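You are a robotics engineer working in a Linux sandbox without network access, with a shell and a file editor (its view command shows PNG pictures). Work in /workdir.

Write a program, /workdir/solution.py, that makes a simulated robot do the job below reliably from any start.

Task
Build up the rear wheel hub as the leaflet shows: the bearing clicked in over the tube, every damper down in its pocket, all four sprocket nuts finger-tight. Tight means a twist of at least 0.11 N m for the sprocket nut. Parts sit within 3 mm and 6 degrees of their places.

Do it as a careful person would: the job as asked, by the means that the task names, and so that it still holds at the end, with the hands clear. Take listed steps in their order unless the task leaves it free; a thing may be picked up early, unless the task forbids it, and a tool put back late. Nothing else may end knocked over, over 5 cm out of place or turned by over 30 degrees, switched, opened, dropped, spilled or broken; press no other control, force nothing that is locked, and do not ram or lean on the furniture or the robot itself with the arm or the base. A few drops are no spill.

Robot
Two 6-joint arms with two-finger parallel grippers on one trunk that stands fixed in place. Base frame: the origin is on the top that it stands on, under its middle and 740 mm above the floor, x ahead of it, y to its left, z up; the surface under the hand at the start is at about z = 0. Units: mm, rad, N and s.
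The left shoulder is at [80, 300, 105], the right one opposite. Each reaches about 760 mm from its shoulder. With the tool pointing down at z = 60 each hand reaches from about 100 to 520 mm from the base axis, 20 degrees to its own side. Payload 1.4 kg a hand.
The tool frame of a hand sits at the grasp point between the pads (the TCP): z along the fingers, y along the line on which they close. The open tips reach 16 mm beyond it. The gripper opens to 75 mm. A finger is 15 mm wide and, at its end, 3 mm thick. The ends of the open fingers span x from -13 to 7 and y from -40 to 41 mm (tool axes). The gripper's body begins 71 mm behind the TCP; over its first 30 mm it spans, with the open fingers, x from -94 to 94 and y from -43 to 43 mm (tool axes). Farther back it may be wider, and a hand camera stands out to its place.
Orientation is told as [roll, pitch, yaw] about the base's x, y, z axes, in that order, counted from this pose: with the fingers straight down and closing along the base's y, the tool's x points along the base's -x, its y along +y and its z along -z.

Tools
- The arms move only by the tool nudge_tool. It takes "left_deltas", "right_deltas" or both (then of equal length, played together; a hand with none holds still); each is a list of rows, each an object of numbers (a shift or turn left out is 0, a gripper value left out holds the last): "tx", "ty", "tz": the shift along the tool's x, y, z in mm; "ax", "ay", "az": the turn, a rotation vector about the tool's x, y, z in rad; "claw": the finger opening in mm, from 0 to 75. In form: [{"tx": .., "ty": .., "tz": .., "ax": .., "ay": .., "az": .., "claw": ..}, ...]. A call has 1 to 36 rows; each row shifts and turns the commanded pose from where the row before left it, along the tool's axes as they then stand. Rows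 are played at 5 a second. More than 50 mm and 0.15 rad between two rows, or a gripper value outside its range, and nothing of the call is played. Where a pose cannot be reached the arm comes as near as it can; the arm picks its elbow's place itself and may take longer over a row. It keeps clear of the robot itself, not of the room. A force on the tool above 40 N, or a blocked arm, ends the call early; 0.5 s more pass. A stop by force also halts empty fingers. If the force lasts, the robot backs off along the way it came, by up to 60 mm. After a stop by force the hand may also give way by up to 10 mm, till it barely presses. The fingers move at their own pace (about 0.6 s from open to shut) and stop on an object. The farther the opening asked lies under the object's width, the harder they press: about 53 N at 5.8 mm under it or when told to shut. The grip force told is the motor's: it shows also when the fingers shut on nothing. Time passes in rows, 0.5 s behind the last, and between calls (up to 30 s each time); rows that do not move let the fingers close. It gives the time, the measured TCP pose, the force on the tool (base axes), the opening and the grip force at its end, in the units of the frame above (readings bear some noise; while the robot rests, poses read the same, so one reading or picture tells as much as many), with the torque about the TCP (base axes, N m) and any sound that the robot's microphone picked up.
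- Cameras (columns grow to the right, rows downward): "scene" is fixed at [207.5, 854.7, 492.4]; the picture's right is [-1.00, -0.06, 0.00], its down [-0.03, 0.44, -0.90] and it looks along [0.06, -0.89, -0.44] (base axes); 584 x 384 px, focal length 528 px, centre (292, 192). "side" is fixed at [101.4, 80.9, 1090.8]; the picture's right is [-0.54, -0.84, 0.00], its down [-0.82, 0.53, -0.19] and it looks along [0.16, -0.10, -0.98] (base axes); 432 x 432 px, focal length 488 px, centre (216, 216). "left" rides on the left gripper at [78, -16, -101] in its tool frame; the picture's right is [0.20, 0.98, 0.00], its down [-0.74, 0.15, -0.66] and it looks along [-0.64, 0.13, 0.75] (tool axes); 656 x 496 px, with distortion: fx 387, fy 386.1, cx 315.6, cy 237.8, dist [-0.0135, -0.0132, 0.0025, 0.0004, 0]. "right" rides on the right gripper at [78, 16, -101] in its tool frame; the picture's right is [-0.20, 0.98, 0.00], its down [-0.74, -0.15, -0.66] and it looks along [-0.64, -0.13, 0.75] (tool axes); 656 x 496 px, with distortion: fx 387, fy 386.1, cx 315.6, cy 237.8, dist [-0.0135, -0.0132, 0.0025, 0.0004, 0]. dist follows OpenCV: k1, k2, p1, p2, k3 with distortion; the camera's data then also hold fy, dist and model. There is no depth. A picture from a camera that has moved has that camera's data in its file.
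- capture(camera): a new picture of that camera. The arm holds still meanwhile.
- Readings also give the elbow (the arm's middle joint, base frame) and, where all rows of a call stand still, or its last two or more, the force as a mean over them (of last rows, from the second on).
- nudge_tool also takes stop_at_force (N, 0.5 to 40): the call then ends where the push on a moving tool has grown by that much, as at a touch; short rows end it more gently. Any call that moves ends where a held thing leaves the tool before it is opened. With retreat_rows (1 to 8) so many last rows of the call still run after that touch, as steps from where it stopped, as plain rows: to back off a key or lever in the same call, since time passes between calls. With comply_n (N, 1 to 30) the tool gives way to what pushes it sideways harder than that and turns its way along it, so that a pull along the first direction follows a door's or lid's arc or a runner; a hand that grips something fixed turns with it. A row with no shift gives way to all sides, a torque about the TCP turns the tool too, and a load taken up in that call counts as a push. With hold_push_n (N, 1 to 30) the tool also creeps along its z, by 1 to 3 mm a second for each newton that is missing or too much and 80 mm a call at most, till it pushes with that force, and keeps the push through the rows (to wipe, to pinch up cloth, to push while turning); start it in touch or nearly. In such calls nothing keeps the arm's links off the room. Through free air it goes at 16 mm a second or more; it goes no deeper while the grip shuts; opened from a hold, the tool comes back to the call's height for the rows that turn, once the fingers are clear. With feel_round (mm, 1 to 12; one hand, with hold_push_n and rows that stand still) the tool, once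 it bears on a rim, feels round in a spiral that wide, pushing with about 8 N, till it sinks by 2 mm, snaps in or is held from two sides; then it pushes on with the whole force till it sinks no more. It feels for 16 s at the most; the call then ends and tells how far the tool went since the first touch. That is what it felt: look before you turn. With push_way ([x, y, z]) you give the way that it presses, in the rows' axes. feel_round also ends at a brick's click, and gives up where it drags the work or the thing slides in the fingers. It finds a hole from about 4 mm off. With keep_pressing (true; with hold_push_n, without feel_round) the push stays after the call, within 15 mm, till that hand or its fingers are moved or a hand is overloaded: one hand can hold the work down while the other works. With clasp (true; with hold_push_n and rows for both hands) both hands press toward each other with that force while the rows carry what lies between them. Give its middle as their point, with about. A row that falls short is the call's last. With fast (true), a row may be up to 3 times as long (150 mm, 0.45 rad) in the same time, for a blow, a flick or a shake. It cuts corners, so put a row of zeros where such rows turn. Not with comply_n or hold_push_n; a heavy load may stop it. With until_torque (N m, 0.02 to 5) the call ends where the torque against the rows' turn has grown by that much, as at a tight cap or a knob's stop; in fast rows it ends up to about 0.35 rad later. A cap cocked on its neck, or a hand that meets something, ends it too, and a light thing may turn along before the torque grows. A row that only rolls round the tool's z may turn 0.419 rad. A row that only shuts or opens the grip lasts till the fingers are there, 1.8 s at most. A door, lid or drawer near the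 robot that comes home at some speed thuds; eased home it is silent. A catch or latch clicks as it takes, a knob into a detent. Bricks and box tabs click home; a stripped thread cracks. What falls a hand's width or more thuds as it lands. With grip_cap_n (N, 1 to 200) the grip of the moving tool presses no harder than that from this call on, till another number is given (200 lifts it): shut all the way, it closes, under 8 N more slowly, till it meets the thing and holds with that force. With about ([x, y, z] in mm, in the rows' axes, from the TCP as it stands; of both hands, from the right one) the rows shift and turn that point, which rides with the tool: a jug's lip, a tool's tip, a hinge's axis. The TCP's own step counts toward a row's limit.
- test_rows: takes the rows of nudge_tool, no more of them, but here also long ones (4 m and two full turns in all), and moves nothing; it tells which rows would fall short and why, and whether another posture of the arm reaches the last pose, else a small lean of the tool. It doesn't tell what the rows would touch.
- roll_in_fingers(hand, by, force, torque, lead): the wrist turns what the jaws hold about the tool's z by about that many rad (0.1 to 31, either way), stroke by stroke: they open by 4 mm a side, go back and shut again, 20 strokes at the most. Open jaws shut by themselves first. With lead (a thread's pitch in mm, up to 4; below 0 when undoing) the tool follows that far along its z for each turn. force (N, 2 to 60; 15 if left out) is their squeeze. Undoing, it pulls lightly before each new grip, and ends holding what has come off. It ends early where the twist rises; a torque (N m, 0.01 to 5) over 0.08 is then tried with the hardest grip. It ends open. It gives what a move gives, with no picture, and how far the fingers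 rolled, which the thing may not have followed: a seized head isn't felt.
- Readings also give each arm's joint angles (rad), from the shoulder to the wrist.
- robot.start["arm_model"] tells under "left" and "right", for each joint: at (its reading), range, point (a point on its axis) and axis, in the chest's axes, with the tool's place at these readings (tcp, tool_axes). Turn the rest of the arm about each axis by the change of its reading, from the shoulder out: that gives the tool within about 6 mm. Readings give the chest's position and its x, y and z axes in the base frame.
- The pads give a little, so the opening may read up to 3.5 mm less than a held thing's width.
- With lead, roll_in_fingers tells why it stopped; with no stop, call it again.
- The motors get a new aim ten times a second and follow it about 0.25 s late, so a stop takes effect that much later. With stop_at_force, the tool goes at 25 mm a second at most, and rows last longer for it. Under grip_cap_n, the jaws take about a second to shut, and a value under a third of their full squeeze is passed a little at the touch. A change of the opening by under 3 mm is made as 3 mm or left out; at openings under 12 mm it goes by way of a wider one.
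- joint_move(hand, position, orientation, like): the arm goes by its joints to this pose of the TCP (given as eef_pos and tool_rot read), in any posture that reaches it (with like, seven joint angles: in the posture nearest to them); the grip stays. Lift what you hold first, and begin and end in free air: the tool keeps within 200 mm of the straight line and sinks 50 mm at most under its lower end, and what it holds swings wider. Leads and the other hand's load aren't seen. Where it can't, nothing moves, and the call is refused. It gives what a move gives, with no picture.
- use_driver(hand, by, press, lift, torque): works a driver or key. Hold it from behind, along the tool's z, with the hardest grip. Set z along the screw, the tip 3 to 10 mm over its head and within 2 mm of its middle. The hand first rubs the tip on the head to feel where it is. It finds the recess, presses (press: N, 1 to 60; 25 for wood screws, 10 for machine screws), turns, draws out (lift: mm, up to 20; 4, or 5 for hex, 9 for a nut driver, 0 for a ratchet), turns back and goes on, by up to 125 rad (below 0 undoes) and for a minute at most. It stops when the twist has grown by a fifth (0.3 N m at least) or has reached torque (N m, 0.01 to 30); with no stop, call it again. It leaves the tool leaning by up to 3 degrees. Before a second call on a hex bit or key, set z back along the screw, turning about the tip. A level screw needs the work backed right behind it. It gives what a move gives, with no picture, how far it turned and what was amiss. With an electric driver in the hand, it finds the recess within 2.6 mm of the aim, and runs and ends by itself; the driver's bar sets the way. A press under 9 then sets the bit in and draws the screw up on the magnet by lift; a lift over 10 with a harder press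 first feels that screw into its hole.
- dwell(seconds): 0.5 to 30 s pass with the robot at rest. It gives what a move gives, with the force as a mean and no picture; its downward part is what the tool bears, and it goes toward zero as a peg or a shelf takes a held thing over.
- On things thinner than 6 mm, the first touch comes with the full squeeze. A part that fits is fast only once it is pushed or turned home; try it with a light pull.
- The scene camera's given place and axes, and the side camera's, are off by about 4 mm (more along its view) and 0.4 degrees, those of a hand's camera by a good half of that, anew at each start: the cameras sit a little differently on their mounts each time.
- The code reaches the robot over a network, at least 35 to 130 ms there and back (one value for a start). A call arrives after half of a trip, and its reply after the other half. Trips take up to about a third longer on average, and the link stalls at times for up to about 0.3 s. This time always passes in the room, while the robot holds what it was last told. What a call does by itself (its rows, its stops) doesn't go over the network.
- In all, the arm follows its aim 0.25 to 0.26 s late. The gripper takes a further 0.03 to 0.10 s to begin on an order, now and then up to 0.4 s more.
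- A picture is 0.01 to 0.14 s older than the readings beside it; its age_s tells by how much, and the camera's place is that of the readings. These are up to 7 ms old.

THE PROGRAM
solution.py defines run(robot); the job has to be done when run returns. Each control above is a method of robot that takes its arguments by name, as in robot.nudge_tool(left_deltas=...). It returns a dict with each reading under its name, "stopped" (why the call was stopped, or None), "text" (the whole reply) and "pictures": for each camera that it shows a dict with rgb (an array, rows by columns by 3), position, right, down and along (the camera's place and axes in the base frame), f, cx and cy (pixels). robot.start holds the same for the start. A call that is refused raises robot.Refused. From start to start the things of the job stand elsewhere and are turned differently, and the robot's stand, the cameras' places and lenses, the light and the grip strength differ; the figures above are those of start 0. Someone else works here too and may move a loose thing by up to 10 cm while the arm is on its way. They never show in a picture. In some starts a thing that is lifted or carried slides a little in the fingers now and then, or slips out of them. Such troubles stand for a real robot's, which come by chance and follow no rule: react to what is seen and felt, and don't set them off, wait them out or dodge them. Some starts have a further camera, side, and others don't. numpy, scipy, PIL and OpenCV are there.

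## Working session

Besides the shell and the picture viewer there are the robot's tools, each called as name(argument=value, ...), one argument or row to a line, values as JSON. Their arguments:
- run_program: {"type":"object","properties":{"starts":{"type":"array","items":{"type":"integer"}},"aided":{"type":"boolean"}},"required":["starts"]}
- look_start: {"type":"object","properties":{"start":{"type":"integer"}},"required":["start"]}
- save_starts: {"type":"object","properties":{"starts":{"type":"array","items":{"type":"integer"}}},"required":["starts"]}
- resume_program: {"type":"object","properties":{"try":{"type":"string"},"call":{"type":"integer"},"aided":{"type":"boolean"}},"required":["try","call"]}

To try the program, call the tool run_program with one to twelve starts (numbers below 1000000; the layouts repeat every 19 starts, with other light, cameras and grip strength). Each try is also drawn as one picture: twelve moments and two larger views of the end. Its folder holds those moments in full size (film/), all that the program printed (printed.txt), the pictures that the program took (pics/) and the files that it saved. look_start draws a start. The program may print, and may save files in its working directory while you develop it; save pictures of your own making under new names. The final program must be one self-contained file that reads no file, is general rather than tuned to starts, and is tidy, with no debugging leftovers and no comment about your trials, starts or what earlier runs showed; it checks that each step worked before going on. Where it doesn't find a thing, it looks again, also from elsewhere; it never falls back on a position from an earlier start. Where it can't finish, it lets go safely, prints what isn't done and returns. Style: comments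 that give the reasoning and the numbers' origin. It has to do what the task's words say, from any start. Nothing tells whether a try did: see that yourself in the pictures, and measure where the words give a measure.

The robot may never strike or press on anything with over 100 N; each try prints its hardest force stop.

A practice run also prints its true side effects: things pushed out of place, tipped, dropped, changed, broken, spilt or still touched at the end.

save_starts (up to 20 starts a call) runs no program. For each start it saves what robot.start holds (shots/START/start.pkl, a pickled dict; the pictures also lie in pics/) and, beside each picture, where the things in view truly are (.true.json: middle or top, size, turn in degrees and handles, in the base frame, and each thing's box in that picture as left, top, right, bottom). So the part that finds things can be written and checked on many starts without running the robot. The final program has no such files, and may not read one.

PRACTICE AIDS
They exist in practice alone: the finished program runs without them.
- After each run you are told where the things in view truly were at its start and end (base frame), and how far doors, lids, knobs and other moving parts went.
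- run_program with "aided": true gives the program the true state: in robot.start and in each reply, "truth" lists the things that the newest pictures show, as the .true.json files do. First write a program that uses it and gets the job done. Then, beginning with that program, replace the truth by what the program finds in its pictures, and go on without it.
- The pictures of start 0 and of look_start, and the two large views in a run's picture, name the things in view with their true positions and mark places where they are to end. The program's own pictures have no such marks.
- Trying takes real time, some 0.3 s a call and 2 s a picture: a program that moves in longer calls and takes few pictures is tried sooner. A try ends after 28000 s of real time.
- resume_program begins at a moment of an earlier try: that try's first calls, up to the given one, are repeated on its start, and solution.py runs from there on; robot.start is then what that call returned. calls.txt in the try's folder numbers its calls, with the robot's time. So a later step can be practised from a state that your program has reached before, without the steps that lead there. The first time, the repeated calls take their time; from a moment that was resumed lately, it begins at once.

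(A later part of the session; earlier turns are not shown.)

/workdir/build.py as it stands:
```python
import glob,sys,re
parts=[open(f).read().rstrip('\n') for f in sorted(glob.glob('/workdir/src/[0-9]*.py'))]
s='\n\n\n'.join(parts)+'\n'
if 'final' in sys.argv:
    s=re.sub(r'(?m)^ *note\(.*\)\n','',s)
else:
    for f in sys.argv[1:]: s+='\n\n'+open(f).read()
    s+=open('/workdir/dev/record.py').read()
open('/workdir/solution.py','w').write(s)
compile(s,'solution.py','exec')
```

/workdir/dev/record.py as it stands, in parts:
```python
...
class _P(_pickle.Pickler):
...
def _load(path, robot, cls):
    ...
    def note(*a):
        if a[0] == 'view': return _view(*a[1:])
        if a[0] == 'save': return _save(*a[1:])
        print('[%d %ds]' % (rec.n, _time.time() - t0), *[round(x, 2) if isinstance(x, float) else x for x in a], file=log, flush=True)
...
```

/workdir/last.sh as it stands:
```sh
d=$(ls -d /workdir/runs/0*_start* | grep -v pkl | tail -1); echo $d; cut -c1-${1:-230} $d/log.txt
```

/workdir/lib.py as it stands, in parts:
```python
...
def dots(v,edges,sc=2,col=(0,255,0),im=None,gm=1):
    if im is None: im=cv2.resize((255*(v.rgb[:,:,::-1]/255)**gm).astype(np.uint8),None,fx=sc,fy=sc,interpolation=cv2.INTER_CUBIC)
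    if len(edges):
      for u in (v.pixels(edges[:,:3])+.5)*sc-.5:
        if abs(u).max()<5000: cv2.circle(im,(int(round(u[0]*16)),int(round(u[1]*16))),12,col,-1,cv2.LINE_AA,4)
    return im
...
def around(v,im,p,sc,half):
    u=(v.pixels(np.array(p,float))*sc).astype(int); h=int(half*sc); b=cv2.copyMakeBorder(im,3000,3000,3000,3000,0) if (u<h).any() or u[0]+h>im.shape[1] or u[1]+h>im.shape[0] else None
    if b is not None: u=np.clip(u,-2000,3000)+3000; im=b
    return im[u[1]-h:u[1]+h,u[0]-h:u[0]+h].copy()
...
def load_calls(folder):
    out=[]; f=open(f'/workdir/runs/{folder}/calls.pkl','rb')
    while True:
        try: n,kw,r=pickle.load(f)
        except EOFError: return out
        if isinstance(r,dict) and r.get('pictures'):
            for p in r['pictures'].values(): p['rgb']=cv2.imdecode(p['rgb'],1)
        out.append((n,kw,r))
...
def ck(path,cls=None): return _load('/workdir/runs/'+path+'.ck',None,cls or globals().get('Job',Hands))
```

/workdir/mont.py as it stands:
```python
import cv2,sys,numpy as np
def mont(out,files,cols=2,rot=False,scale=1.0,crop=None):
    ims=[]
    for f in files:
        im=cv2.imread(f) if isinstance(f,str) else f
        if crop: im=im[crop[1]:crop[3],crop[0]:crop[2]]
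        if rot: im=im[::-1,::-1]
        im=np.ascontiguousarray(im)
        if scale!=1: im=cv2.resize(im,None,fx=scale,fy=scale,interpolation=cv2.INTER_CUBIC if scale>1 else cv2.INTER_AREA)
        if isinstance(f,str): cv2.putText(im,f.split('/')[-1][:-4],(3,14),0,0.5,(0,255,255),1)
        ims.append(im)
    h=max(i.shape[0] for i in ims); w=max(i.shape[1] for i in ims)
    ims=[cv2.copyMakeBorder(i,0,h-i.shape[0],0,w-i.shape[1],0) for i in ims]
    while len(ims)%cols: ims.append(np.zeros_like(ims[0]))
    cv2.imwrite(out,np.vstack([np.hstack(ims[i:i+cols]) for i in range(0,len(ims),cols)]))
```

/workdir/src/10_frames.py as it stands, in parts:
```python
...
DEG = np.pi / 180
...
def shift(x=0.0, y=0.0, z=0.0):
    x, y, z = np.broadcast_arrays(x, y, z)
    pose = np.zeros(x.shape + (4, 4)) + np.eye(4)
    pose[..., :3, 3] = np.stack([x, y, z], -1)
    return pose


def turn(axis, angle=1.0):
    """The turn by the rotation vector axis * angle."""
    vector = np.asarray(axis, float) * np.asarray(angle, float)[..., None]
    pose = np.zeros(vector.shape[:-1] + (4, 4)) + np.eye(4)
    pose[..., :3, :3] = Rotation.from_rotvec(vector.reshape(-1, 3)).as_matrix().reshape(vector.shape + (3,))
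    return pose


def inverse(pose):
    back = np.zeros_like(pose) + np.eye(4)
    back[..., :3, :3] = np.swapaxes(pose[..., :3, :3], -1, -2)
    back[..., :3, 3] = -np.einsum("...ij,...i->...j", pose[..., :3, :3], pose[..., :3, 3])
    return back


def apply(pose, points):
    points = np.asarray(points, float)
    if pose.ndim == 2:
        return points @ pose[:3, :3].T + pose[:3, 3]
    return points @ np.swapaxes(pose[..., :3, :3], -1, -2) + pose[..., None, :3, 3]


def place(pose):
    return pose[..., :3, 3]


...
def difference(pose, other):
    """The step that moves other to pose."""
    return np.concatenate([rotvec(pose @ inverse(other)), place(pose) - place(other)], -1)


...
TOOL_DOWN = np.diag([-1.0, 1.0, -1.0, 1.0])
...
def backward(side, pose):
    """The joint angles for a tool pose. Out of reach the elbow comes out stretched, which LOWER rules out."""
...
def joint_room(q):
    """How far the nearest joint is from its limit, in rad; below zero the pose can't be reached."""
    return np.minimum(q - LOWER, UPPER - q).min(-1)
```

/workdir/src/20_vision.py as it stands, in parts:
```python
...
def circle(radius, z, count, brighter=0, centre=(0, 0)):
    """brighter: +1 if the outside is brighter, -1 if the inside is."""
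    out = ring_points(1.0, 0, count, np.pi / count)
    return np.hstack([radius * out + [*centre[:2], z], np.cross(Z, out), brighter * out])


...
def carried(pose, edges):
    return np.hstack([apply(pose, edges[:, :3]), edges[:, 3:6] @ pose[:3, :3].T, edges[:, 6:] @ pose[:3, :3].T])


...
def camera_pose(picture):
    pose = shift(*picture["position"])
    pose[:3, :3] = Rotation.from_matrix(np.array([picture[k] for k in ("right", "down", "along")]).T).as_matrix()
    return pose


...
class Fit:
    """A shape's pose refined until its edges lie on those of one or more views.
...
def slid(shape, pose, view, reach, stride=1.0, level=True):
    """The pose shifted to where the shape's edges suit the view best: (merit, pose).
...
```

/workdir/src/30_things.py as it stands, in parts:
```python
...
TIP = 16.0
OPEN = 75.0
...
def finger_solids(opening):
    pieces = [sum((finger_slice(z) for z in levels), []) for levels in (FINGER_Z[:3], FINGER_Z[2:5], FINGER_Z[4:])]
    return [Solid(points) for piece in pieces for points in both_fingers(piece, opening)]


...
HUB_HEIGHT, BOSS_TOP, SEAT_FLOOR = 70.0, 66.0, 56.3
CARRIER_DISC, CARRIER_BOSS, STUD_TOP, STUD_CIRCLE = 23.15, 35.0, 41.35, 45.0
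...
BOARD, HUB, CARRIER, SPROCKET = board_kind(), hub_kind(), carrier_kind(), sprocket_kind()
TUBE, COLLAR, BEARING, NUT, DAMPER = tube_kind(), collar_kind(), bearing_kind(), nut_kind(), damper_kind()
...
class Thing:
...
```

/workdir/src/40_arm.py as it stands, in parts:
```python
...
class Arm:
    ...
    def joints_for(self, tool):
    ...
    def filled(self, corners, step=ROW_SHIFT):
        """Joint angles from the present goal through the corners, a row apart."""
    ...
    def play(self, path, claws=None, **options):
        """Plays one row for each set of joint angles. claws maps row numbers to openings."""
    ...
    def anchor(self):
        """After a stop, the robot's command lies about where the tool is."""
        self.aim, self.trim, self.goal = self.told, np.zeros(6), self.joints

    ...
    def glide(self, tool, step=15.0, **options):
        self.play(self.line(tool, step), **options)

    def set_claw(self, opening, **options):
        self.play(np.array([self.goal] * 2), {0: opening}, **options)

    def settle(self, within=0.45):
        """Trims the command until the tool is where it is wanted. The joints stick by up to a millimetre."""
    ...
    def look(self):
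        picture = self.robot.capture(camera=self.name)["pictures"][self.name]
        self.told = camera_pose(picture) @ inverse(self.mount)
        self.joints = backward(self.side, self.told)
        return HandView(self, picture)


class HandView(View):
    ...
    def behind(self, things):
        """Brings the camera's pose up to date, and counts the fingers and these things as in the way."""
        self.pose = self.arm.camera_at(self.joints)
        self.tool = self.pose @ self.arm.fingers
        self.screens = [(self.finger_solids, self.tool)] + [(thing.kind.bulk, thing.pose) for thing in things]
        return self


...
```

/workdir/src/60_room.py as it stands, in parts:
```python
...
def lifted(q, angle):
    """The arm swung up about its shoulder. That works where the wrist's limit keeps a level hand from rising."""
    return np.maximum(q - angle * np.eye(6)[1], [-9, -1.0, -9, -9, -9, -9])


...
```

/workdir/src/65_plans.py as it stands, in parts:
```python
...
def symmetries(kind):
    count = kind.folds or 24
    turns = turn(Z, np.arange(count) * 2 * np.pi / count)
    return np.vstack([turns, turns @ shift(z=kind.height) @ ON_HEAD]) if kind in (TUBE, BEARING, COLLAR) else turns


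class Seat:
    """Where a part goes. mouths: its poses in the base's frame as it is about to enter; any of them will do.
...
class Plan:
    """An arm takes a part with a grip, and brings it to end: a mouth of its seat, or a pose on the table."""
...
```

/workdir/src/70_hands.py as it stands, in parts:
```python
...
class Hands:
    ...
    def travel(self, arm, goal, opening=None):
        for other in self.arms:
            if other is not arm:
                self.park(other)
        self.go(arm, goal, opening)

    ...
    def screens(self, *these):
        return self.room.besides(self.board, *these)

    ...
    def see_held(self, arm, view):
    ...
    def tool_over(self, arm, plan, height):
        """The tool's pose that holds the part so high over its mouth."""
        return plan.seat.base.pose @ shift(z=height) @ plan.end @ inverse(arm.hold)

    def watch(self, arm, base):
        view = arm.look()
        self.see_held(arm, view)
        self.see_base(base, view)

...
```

View /workdir/v/a.png

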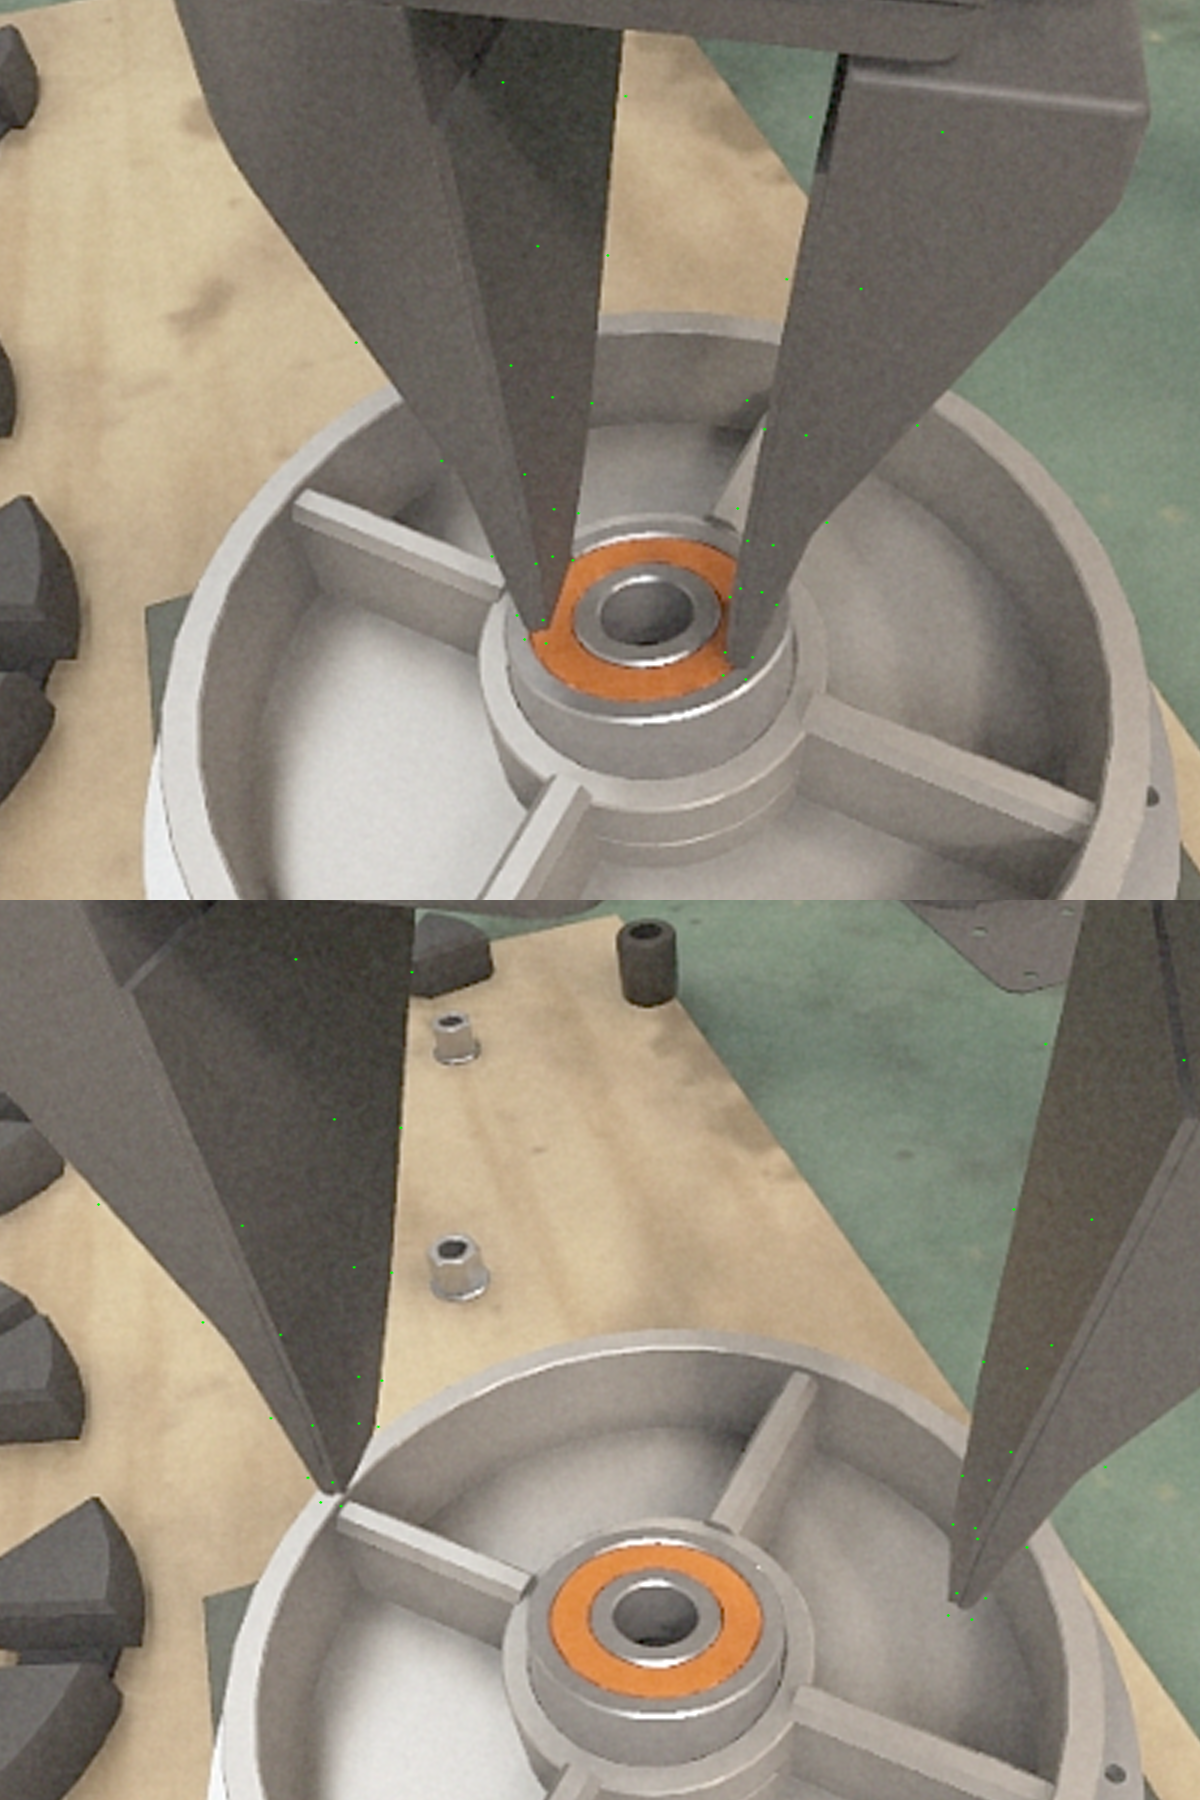

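```bash
cd /workdir; cat > dev/e2.py <<'E'
def run(robot):
    H = _load('/workdir/runs/010_start2/bearing_in.ck', robot, Hands)
    b = H.assembly[-1]; arm = H.arms[1]
    def rel(thing):
        v = arm.look(); v.behind([])
        if thing is H.hub: v.screens.append((BEARING.bulk, thing.pose @ shift(z=60)))
        f = max((Fit(thing.kind.shape, slid(thing.kind.shape, shift(z=dz) @ thing.pose, v, 12, 1.5)[1], [v], [.03] * 3 + [10] * 3, (6, 4, 3, 2, 2)) for dz in (0, -4, -8)), key=lambda f: f.count)
        t = inverse(f.pose) @ v.tool
        note('   seen', f.share, 'tip', apply(t, [0, 0, TIP]), t[:2, 2] / DEG, 'model tip', apply(inverse(thing.pose) @ v.tool, [0, 0, TIP]), arm.reply['left_contact_force'])
        note('view', v, Thing(thing.kind, f.pose))
    tool = b.pose @ TOOL_DOWN; tool[:3, 3] = apply(H.hub.pose, [0, 0, 73 + TIP]); 
    arm.set_claw(8); arm.glide(shift(z=7) @ tool); arm.settle(); rel(H.hub)
    for z in (5, 3, 1, -1, -3):
        arm.glide(shift(z=z) @ tool, 2); note('z', z); rel(H.hub)
    for f in [20, 30, 30]:
        try: arm.play(np.array([arm.goal] * 12), hold_push_n=f)
        except Blocked: break
        note('press', f); rel(H.hub)
    arm.anchor()
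    arm.glide(shift(z=25) @ arm.tool, 6); arm.play(arm.filled([lifted(arm.goal, 0.08)]), {0: OPEN})
    rel(H.hub); note('save', H, 'pressed')
    tool = H.carrier.pose @ shift(z=CARRIER_DISC + TIP) @ symmetries(CARRIER) @ TOOL_DOWN
    tool = tool[joint_room(arm.joints_for(tool)).argmax()]
    H.travel(arm, arm.joints_for(shift(z=30) @ tool))
    for z in (8, 6, 4, 2, 0, -2, -4, -6):
        arm.glide(shift(z=z) @ tool, 4); note('z', z); rel(H.carrier)
    arm.glide(shift(z=40) @ tool)
E
python3 build.py dev/e2.py
```

```text
(no output)
```

resume_program(
  try="010_start2",
  call=106,
)

```text
start 2: the program ran to its end; ended at 156 s after 38 calls; force stops 1, the hardest at 46 N; side effects: rh carrier is still touched; picture: runs/014_start2/film.png
truly, at the start (base frame, mm): long distance tube middle [158.0, 65.0, 22.0], turned -9.0 degrees; black rubber damper middle [431.0, -15.0, 22.0], turned 162.0 degrees; black rubber damper middle [448.0, -117.0, 22.0], turned -152.0 degrees; black rubber damper middle [445.0, -228.0, 22.0], turned 149.0 degrees; black rubber damper middle [307.0, -295.0, 22.0], turned -122.0 degrees; sprocket carrier middle [280.0, 220.0, 33.0], turned -90.0 degrees; gold sprocket middle [392.0, 332.0, 29.0], turned -90.0 degrees; short black axle collar middle [223.0, -241.0, 24.0], turned -22.0 degrees; orange wheel bearing middle [127.0, -122.0, 6.0], turned -49.0 degrees; sprocket nut middle [323.0, -109.0, 19.0], turned 165.0 degrees; sprocket nut middle [422.0, 146.0, 19.0], turned 130.0 degrees; sprocket nut middle [119.0, -3.0, 7.0], turned -15.0 degrees; sprocket nut middle [299.0, -231.0, 19.0], turned 25.0 degrees; rear wheel hub middle [315.0, 60.0, 49.0], turned -90.0 degrees; hub parts board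 middle [350.0, 60.0, 13.0], turned -90.0 degrees; hub leaflet middle [628.0, 82.0, 133.0], turned -90.0 degrees
truly, at the end (base frame, mm): black rubber damper middle [431.0, -15.0, 22.0], turned 162.0 degrees; black rubber damper middle [448.0, -117.0, 22.0], turned -152.0 degrees; black rubber damper middle [445.0, -228.0, 22.0], turned 149.0 degrees; black rubber damper middle [307.0, -295.0, 22.0], turned -122.0 degrees; sprocket carrier middle [280.0, 220.0, 33.0], turned -90.0 degrees; gold sprocket middle [392.0, 332.0, 29.0], turned -90.0 degrees; short black axle collar middle [223.0, -241.0, 24.0], turned -22.0 degrees; sprocket nut middle [323.0, -109.0, 19.0], turned 165.0 degrees; sprocket nut middle [422.0, 146.0, 19.0], turned 130.0 degrees; sprocket nut middle [119.0, -3.0, 7.0], turned -15.0 degrees; sprocket nut middle [299.0, -231.0, 19.0], turned 25.0 degrees; rear wheel hub middle [315.0, 60.0, 49.0], turned -90.0 degrees; hub parts board middle [350.0, 60.0, 13.0], turned -90.0 degrees; hub leaflet middle [628.0, 82.0, 133.0], turned -90.0 degrees; orange shop t-shirt middle [408.0, 633.0, 44.0], its own corners (two of the hem, then the upper outer ends) [[400.0, 727.0, 3.0], [426.0, 623.0, 2.0], [279.0, 714.0, 12.0], [467.0, 702.0, 1.0]], the middle of its top edge [376.0, 523.0, 5.0], 12% lying open
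Traceback (most recent call last):
  File "solution.py", line 1651, in run
    try: _run(rec)
         ~~~~^^^^^
  File "solution.py", line 1583, in run
    arm.glide(shift(z=z) @ tool, 4); note('z', z); rel(H.carrier)
    ~~~~~~~~~^^^^^^^^^^^^^^^^^^^^^^
  File "solution.py", line 692, in glide
    self.play(self.line(tool, step), **options)
    ~~~~~~~~~^^^^^^^^^^^^^^^^^^^^^^^^^^^^^^^^^^
  File "solution.py", line 673, in play
    raise Blocked(self.reply["stopped"] or "the %s hand can't get there" % self.name)
<run_path>.Blocked: stopped in row 1 (left hand): the force on the tool passed its limit at 46 N (the readings are from after the stop); the commanded pose is now the measured one
```

```bash
cd /workdir; ./last.sh 400 | grep -v 'mean force'
```

```text
/workdir/runs/014_start2
[112 5s]    seen 0.79 tip [ 0.3   0.46 79.84] [0.26 0.46] model tip [-0.01  0.78 79.12] [-1.4, 1.9, -0.4]
[113 6s] z 5
[114 7s]    seen 0.78 tip [-0.31  1.14 77.41] [0.2  0.62] model tip [-0.7   1.56 77.13] [2.8, -4.1, 1.8]
[115 8s] z 3
[116 10s]    seen 0.77 tip [-0.18  1.04 76.68] [0.23 0.61] model tip [-0.11  1.74 76.32] [1.0, -0.6, 0.7]
[117 12s] z 1
[118 13s]    seen 0.78 tip [-0.25  1.19 76.01] [0.36 0.51] model tip [-0.69  1.33 75.04] [1.5, -2.1, 4.1]
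[119 17s] z -1
[120 19s]    seen 0.78 tip [-0.25  1.23 75.88] [0.55 0.37] model tip [-0.26  1.97 75.  ] [2.0, -3.0, 8.6]
[121 22s] z -3
[122 24s]    seen 0.79 tip [-0.28  1.24 75.84] [0.99 0.61] model tip [-0.3   1.78 74.41] [1.6, -2.5, 10.1]
[123 34s] press 20
[124 35s]    seen 0.77 tip [-0.27  1.25 75.68] [1.87 0.56] model tip [-0.22  1.98 72.89] [-2.9, -1.2, 20.7]
[125 45s] press 30
[126 47s]    seen 0.76 tip [-0.25  1.27 75.62] [2.61 0.21] model tip [-1.39  3.82 67.22] [-3.2, -4.0, 31.3]
[127 56s] press 30
[128 58s]    seen 0.76 tip [-0.21  1.25 75.57] [2.96 0.25] model tip [-1.37  3.97 66.99] [-4.7, -3.2, 29.8]
[131 65s]    seen 0.83 tip [ -1.18   0.94 103.9 ] [ 3.22 -3.14] model tip [ -0.16   2.05 103.8 ] [1.4, -1.4, 1.5]
[131 66s] checkpoint pressed
[134 71s] z 8
[135 73s]    seen 0.73 tip [-1.31 -2.43 24.69] [-0.58  0.29] model tip [-2.27 -2.39 23.49] [-3.4, -3.9, 23.4]
[136 76s] z 6
[137 78s]    seen 0.75 tip [-1.29 -2.41 24.42] [-0.23  0.11] model tip [-2.91 -1.5  21.17] [-4.2, -6.8, 23.2]
[138 81s] z 4
[139 83s]    seen 0.71 tip [-1.2  -2.42 24.39] [-0.22  0.23] model tip [-3.95 -1.27 20.15] [-6.3, -3.3, 26.9]
[140 86s] z 2
[141 88s]    seen 0.73 tip [-1.17 -2.41 24.36] [-0.17  0.16] model tip [-4.46 -0.9  19.61] [-1.9, -6.8, 33.0]
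[142 91s] z 0
[143 93s]    seen 0.71 tip [-1.2  -2.41 24.37] [-0.11  0.25] model tip [-4.52 -0.65 19.3 ] [-3.6, -5.1, 36.2]
[144 95s]     > nudge_tool stops so far: 1, the hardest at 46 N / stopped in row 1 (left hand): the force on the tool passed its limit at 46 N (the readings are from after the stop); the commanded pose is now the measured one
[144 95s] Traceback (most recent call last):
  File "solution.py", line 1651, in run
    try: _run(rec)
         ~~~~^^^^^
  File "solution.py", line 1583, in run
    arm.glide(shift(z=z) @ tool, 4); note('z', z); rel(H.carrier)
    ~~~~~~~~~^^^^^^^^^^^^^^^^^^^^^^
  File "solution.py", line 692, in glide
    self.play(self.line(tool, step), **options)
    ~~~~~~~~~^^^^^^^^^^^^^^^^^^^^^^^^^^^^^^^^^^
  File "solution.py", line 673, in play
    raise Blocked(self.reply["stopped"] or "the %s hand can't get there" % self.name)
<run_path>.Blocked: stopped in row 1 (left hand): the force on the tool passed its limit at 46 N (the readings are from after the stop); the commanded pose is now the measured one

[144 95s] end
```

```bash
cd /workdir; python3 - <<'E'
exec(open('lib.py').read())
import os,re
for run in sorted(os.listdir('runs')):
    if run[:3] in('009','010','011','012','013','014') and os.path.exists(f'runs/{run}/calls.pkl'):
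        keys=set()
        for i,(n,kw,r) in enumerate(load_calls(run)):
            if isinstance(r,dict):
                keys|=set(r)
                if re.search('sound|hear|click|thud',r['text']): print(run,i,[l for l in r['text'].split('\n') if re.search('sound|hear|click|thud',l)])
print(keys)
E
ls runs; ls pics v | head -50; ls runs/001*/ runs/002*/ runs/001*/pics runs/002*/pics | head -80
```

```text
{'right_gripper_force', 'left_gripper_width', 'left_gripper_force', 'text', 'left_joint angles', 'right_ft_torque', 'stops so far', 'right_joint angles', 'left_tool_rot', 'stopped', 'right_mean force', 'left_elbow', 'right_eef_pos', "left joints allow a turn about the tool's z of", 'left_eef_pos', 'chest axes', 'time_s', 'taken', 'every row is in reach', 'chest position', 'stopped in row 1 (left hand)', 'right_tool_rot', 'left_ft_torque', 'right_elbow', 'left_contact_force', 'right_gripper_width', 'left_mean force', 'arm_model', 'right_contact_force', 'pictures'}
002_start0
003_start0
003_start1
004_start0
004_start0_X.pkl
004_start1
004_start1_X.pkl
005_start0
006_start3
007_start23
007_start24
007_start25
007_start26
007_start27
007_start29
007_start31
007_start34
007_start35
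007_start37
008_start2
009_start2
010_start2
011_start2
012_start2
013_start2
014_start2
X2.pkl
X3.pkl
damper_g.pkl
pics:

v:
a.png
b.png
o1.txt
o2.txt
scene_a.png
scene_b.png
side_a.png
side_b.png
runs/002_start0/:
calls.txt
film
film.png
pics
printed.txt
solution.py

runs/002_start0/pics:
000_left.json
000_left.png
000_right.json
000_right.png
000_scene.json
000_scene.png
000_side.json
000_side.png
003_right.json
003_right.png
005_right.json
005_right.png
008_right.json
008_right.png
010_right.json
010_right.png
012_right.json
012_right.png
014_right.json
014_right.png
020_right.json
020_right.png
025_right.json
025_right.png
029_right.json
029_right.png
034_right.json
034_right.png
038_right.json
038_right.png
043_right.json
043_right.png
047_right.json
047_right.png
053_left.json
053_left.png
058_left.json
058_left.png
062_left.json
062_left.png
067_left.json
067_left.png
072_left.json
072_left.pngls: cannot access 'runs/001*/': No such file or directory
ls: cannot access 'runs/001*/pics': No such file or directory
```

```bash
cd /workdir; python3 - <<'E'
from mont import mont
import glob
fs=sorted(f for f in glob.glob('runs/002_start0/pics/*.png') if '000_' not in f)
mont('v/a.png',fs,cols=6,rot=True,scale=0.36)
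E
```

```text
(no output)
```

View /workdir/v/a.png

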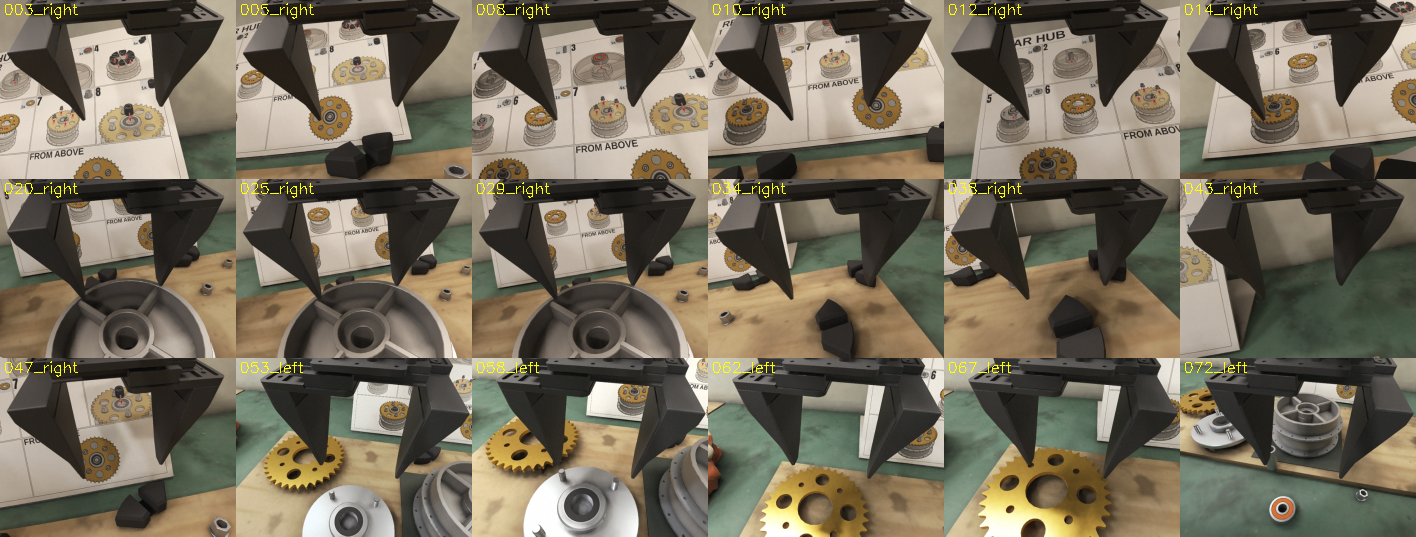

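```bash
cd /workdir; python3 - <<'E'
import cv2,numpy as np
def g(n,b,s):
    im=cv2.imread(f'runs/002_start0/pics/{n}.png')[::-1,::-1]; return cv2.resize(im[b[1]:b[3],b[0]:b[2]],(700,500),interpolation=cv2.INTER_CUBIC)
cv2.imwrite('v/a.png',np.vstack([np.hstack([g('008_right',(240,100,450,250),3),g('003_right',(230,100,440,250),3)]),np.hstack([g('025_right',(200,320,440,492),3),g('014_right',(100,230,340,402),3)])]))
E
```

```text
(no output)
```

View /workdir/v/a.png

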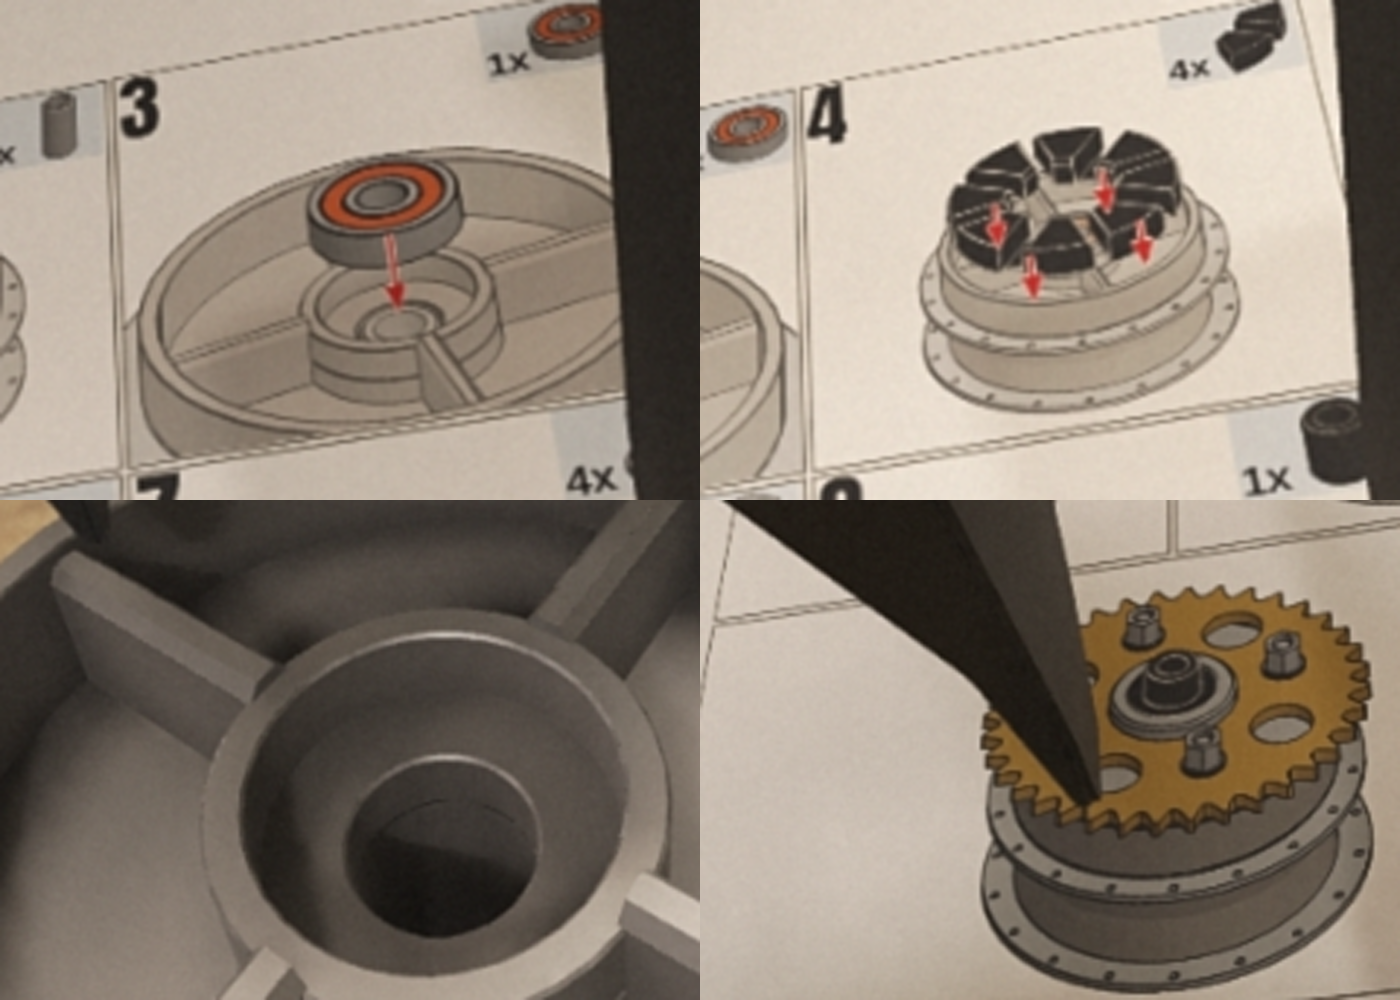

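```bash
cd /workdir; cat > t8.py <<'E'
exec(open('lib.py').read())
H=ck('010_start2/bearing_in')
ims=[]
sel=[]
for run in ('009_start2','010_start2'):
  calls=load_calls(run)
  for i,(n,kw,r) in enumerate(calls):
    for arm in H.arms:
        if isinstance(r,dict) and arm.name+'_gripper_width' in r: arm.opening=r[arm.name+'_gripper_width']
    if n=='capture':
        arm=[a for a in H.arms if a.name==kw['camera']][0]
        p=r['pictures'][arm.name]; arm.joints=backward(arm.side,camera_pose(p)@inverse(arm.mount)); v=HandView(arm,p)
        if np.linalg.norm(place(v.tool)[:2]-place(H.hub.pose)[:2])<60: print(run,i,arm.name,arm.opening,place(v.tool)); sel.append(v)
import pickle
for v in sel:
    if v.arm.opening>0:
        f=Fit(HUB.shape,slid(HUB.shape,H.hub.pose,v,12,1.5)[1],[v],[.02]*3+[10]*3,(6,4,3,2,2)); v.hub=f.pose
def tile(v):
    sc=5
    E=np.vstack([circle(22.74,z,24) for z in (66,60,56)])
    eye=apply(inverse(v.hub),place(v.pose)); E=E[(E[:,:2]@eye[:2])>0]
    im=dots(v,carried(v.hub,E),sc,gm=.8)
    E=np.vstack([circle(18.87,z,24) for z in (66,60,56)]); E=E[(E[:,:2]@eye[:2])<0]
    im=dots(v,carried(v.hub,E),sc,(0,0,255),im)
    im=dots(v,carried(v.hub,circle(9.9,56.3,16)),sc,(255,0,0),im)
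    return around(v,im,apply(v.hub,[0,0,60]),sc,70)[::-1,::-1]
pick=[v for v in sel if v.finger_solids[0].corners[:,1].min()>30]
cv2.imwrite('v/a.png',np.hstack([tile(v) for v in pick[:2]]))
E
python3 t8.py
```

```text
010_start2 11 left 17.4 [313.81  64.42 144.62]
010_start2 16 left 17.4 [317.59  66.41 122.46]
010_start2 27 left 17.4 [318.18  66.61 123.67]
010_start2 43 left 75.1 [316.65  66.89 153.02]
010_start2 55 left 35.9 [315.8   64.79 129.05]
010_start2 61 left 35.9 [316.33  66.44 105.49]
010_start2 74 left 74.7 [316.11  65.58 137.34]
```

View /workdir/v/a.png

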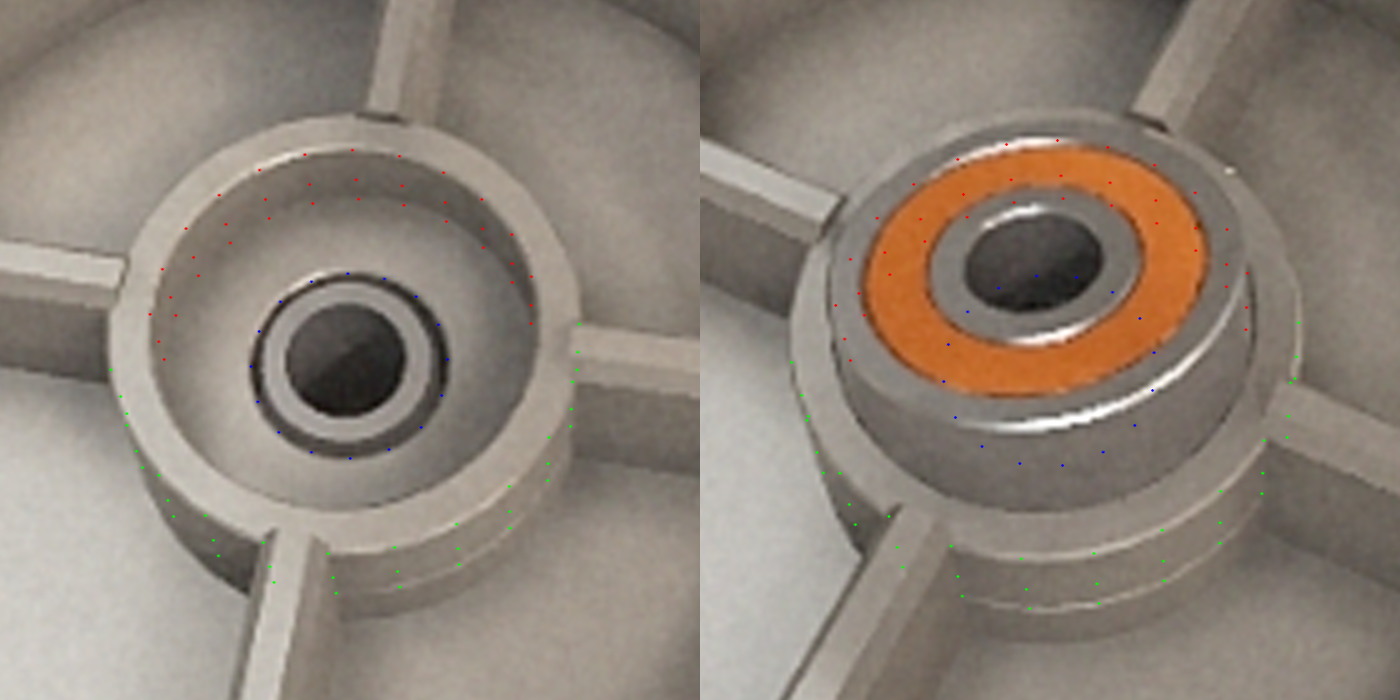

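```bash
cd /workdir; cat >> t8.py <<'E'
v=pick[1]
def t2(z):
    im=dots(v,carried(v.hub,np.vstack([circle(r,z+12,40) for r in (18.2,15.34,9.06,6.05)])),5,gm=.8)
    return around(v,im,apply(v.hub,[0,0,66]),5,65)[::-1,::-1]
cv2.imwrite('v/a.png',np.vstack([np.hstack([t2(60),t2(62)]),np.hstack([t2(64),t2(66)])]))
print(apply(inverse(v.hub),place(v.pose)))
E
python3 t8.py | tail -1; python3 - <<'E'
import json
for t in json.load(open('/workdir/shots/2/pics/000_side.true.json')): print(t)
E
```

```text
[ 19.03  88.93 219.61]
time_s
things
```

View /workdir/v/a.png

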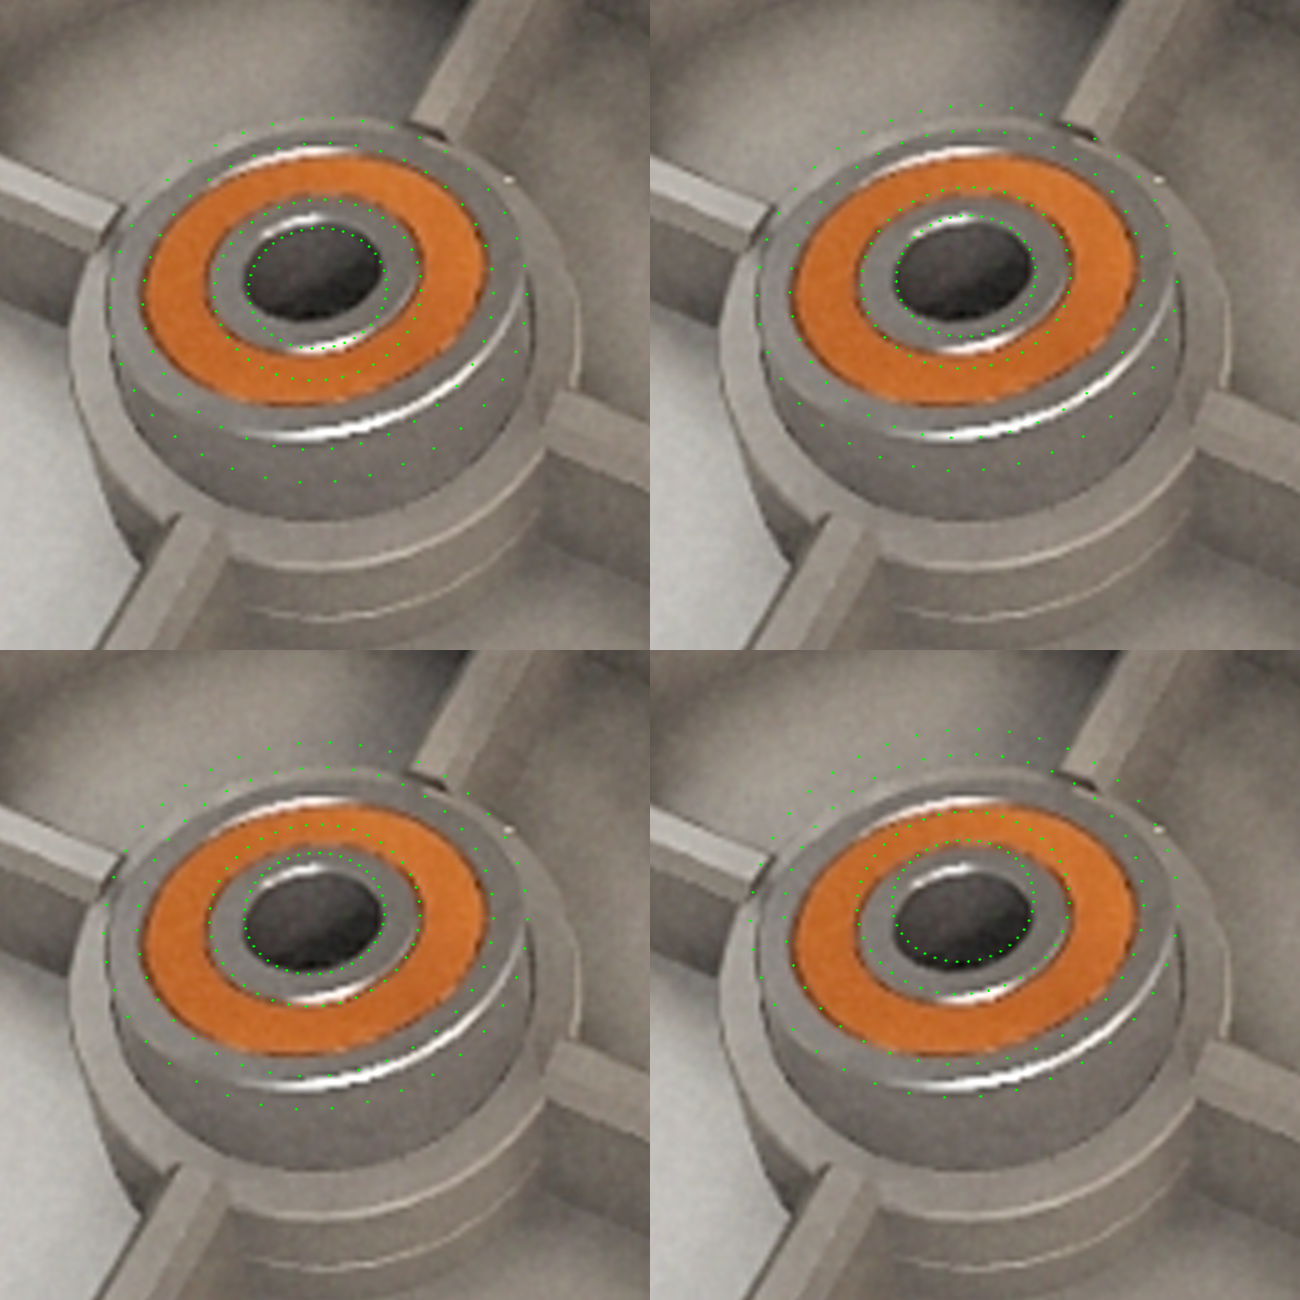

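```bash
cd /workdir; grep -n "checkpoint" runs/010_start2/log.txt; sed -n '/PLAN bearing/,$p' runs/010_start2/log.txt | cut -c1-200
cat > dev/e2.py <<'E'
def rnd(z): return shift(z=z) @ turn(Z, np.arange(24) * 15 * DEG)
def run(robot):
    H = _load('/workdir/runs/010_start2/bearing_taken.ck', robot, Hands)
    arm = H.arms[1]; b = arm.held
    seat = Seat(H.hub, rnd(BOSS_TOP), 3.5, 9.7)
    tools = H.hub.pose @ seat.mouths @ inverse(arm.hold)
    plan = Plan(0, arm, None, None, seat.mouths[(joint_room(arm.joints_for(tools)) - 0.01 * abs(arm.joints_for(tools)[:, 5])).argmax()], seat)
    def rel():
        v = arm.look(); v.behind([]); v.screens.append((BEARING.bulk, v.tool @ arm.hold))
        f = Fit(HUB.shape, slid(HUB.shape, H.hub.pose, v, 12, 1.5)[1], [v], [.03] * 3 + [10] * 3, (6, 4, 3, 2, 2))
        if arm.held: H.see_held(arm, v)
        t = inverse(f.pose) @ v.tool @ arm.hold
        note('   seen', f.share, 'part', place(t), t[:2, 2] / DEG, 'hub moved', difference(f.pose, H.hub.pose), arm.reply['left_contact_force'])
        note('view', v, Thing(HUB, f.pose))
    H.travel(arm, lifted(arm.joints_for(H.tool_over(arm, plan, 10)), 0.05)); H.watch(arm, H.hub)
    arm.glide(H.tool_over(arm, plan, 3.0), 6.0); arm.settle(); H.watch(arm, H.hub)
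    arm.glide(shift(1.5, 0, 0) @ H.tool_over(arm, plan, 1.5)); arm.settle(); rel()
    try: arm.play(np.array([arm.goal] * 3), hold_push_n=12, feel_round=4)
    except Blocked as e: note('blocked', e)
    note(arm.reply['text']); rel(); note('save', H, 'felt')
    arm.set_claw(42); rel()
E
python3 build.py dev/e2.py
```

```text
5:[40 13s] checkpoint tube_taken
27:[75 71s] checkpoint tube_in
32:[84 86s] checkpoint bearing_taken
42:[106 119s] checkpoint bearing_in
[75 71s] PLAN bearing left 0.0 4.21
[78 77s]   see bearing 136 0.63 True [-0.   -0.   -0.   -0.52  0.78  0.27] z 0.42
[83 83s]   took bearing 35.9 60.2 [-0.   -0.    0.   -0.67 -0.9  -0.95] [-0.   -0.   -0.   -0.49 -0.2  -0.11]
[84 85s]   lifted 35.9 [ 0.   -0.    0.    0.64 -0.56 -2.81]
[84 86s] checkpoint bearing_taken
[87 94s]   held bearing 0.55 70 [161.11   0.62] [ 0.    1.18  0.    0.28  0.29 -0.88]
[87 94s]   base hub 0.84 158 [-0.08  0.09  0.05  0.03  0.43  0.65]
[93 102s]   held bearing 0.66 83 [227.75   0.72] [ 0.09 -0.01 -0.    0.18  0.01 -0.35]
[93 102s]   base hub 0.74 126 [-0.09  0.07 -0.05 -0.33 -0.38  0.93]
[99 109s]    down 0.5 [0.21 0.47 0.23] [-0.4, 0.4, -1.1]
[100 110s]    down -1.0 [0.11 0.49 0.63] [1.4, -1.5, 0.4]
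[101 111s]    down -2.5 [-0.48  1.01  0.54] [1.6, -2.2, 0.6]
[102 112s]    down -3.51 [-0.38  0.11  0.65] [1.7, -1.3, 1.3]
[106 118s]   base hub 0.81 150 [-0.1   0.03 -0.06 -0.04 -0.47  1.05]
[106 119s] checkpoint bearing_in
[106 119s] end
```

resume_program(
  try="010_start2",
  call=84,
)

```text
start 2: the program ran to its end; ended at 135 s after 16 calls; force stops 0; side effects: rh hub is still touched; rh bearing is still touched; picture: runs/015_start2/film.png
truly, at the start (base frame, mm): long distance tube middle [158.0, 65.0, 22.0], turned -9.0 degrees; black rubber damper middle [431.0, -15.0, 22.0], turned 162.0 degrees; black rubber damper middle [448.0, -117.0, 22.0], turned -152.0 degrees; black rubber damper middle [445.0, -228.0, 22.0], turned 149.0 degrees; black rubber damper middle [307.0, -295.0, 22.0], turned -122.0 degrees; sprocket carrier middle [280.0, 220.0, 33.0], turned -90.0 degrees; gold sprocket middle [392.0, 332.0, 29.0], turned -90.0 degrees; short black axle collar middle [223.0, -241.0, 24.0], turned -22.0 degrees; orange wheel bearing middle [127.0, -122.0, 6.0], turned -49.0 degrees; sprocket nut middle [323.0, -109.0, 19.0], turned 165.0 degrees; sprocket nut middle [422.0, 146.0, 19.0], turned 130.0 degrees; sprocket nut middle [119.0, -3.0, 7.0], turned -15.0 degrees; sprocket nut middle [299.0, -231.0, 19.0], turned 25.0 degrees; rear wheel hub middle [315.0, 60.0, 49.0], turned -90.0 degrees; hub parts board middle [350.0, 60.0, 13.0], turned -90.0 degrees; hub leaflet middle [628.0, 82.0, 133.0], turned -90.0 degrees
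truly, at the end (base frame, mm): long distance tube middle [315.0, 60.0, 48.0], turned -74.0 degrees; black rubber damper middle [431.0, -15.0, 22.0], turned 162.0 degrees; black rubber damper middle [448.0, -117.0, 22.0], turned -152.0 degrees; black rubber damper middle [445.0, -228.0, 22.0], turned 149.0 degrees; black rubber damper middle [307.0, -295.0, 22.0], turned -122.0 degrees; sprocket carrier middle [280.0, 220.0, 33.0], turned -90.0 degrees; gold sprocket middle [392.0, 332.0, 29.0], turned -90.0 degrees; short black axle collar middle [223.0, -241.0, 24.0], turned -22.0 degrees; orange wheel bearing middle [316.0, 60.0, 83.0], turned 149.0 degrees; sprocket nut middle [323.0, -109.0, 19.0], turned 165.0 degrees; sprocket nut middle [422.0, 146.0, 19.0], turned 130.0 degrees; sprocket nut middle [119.0, -3.0, 7.0], turned -15.0 degrees; sprocket nut middle [299.0, -231.0, 19.0], turned 25.0 degrees; rear wheel hub middle [315.0, 60.0, 49.0], turned -90.0 degrees; hub parts board middle [350.0, 60.0, 13.0], turned -90.0 degrees; hub leaflet middle [628.0, 82.0, 133.0], turned -90.0 degrees
```

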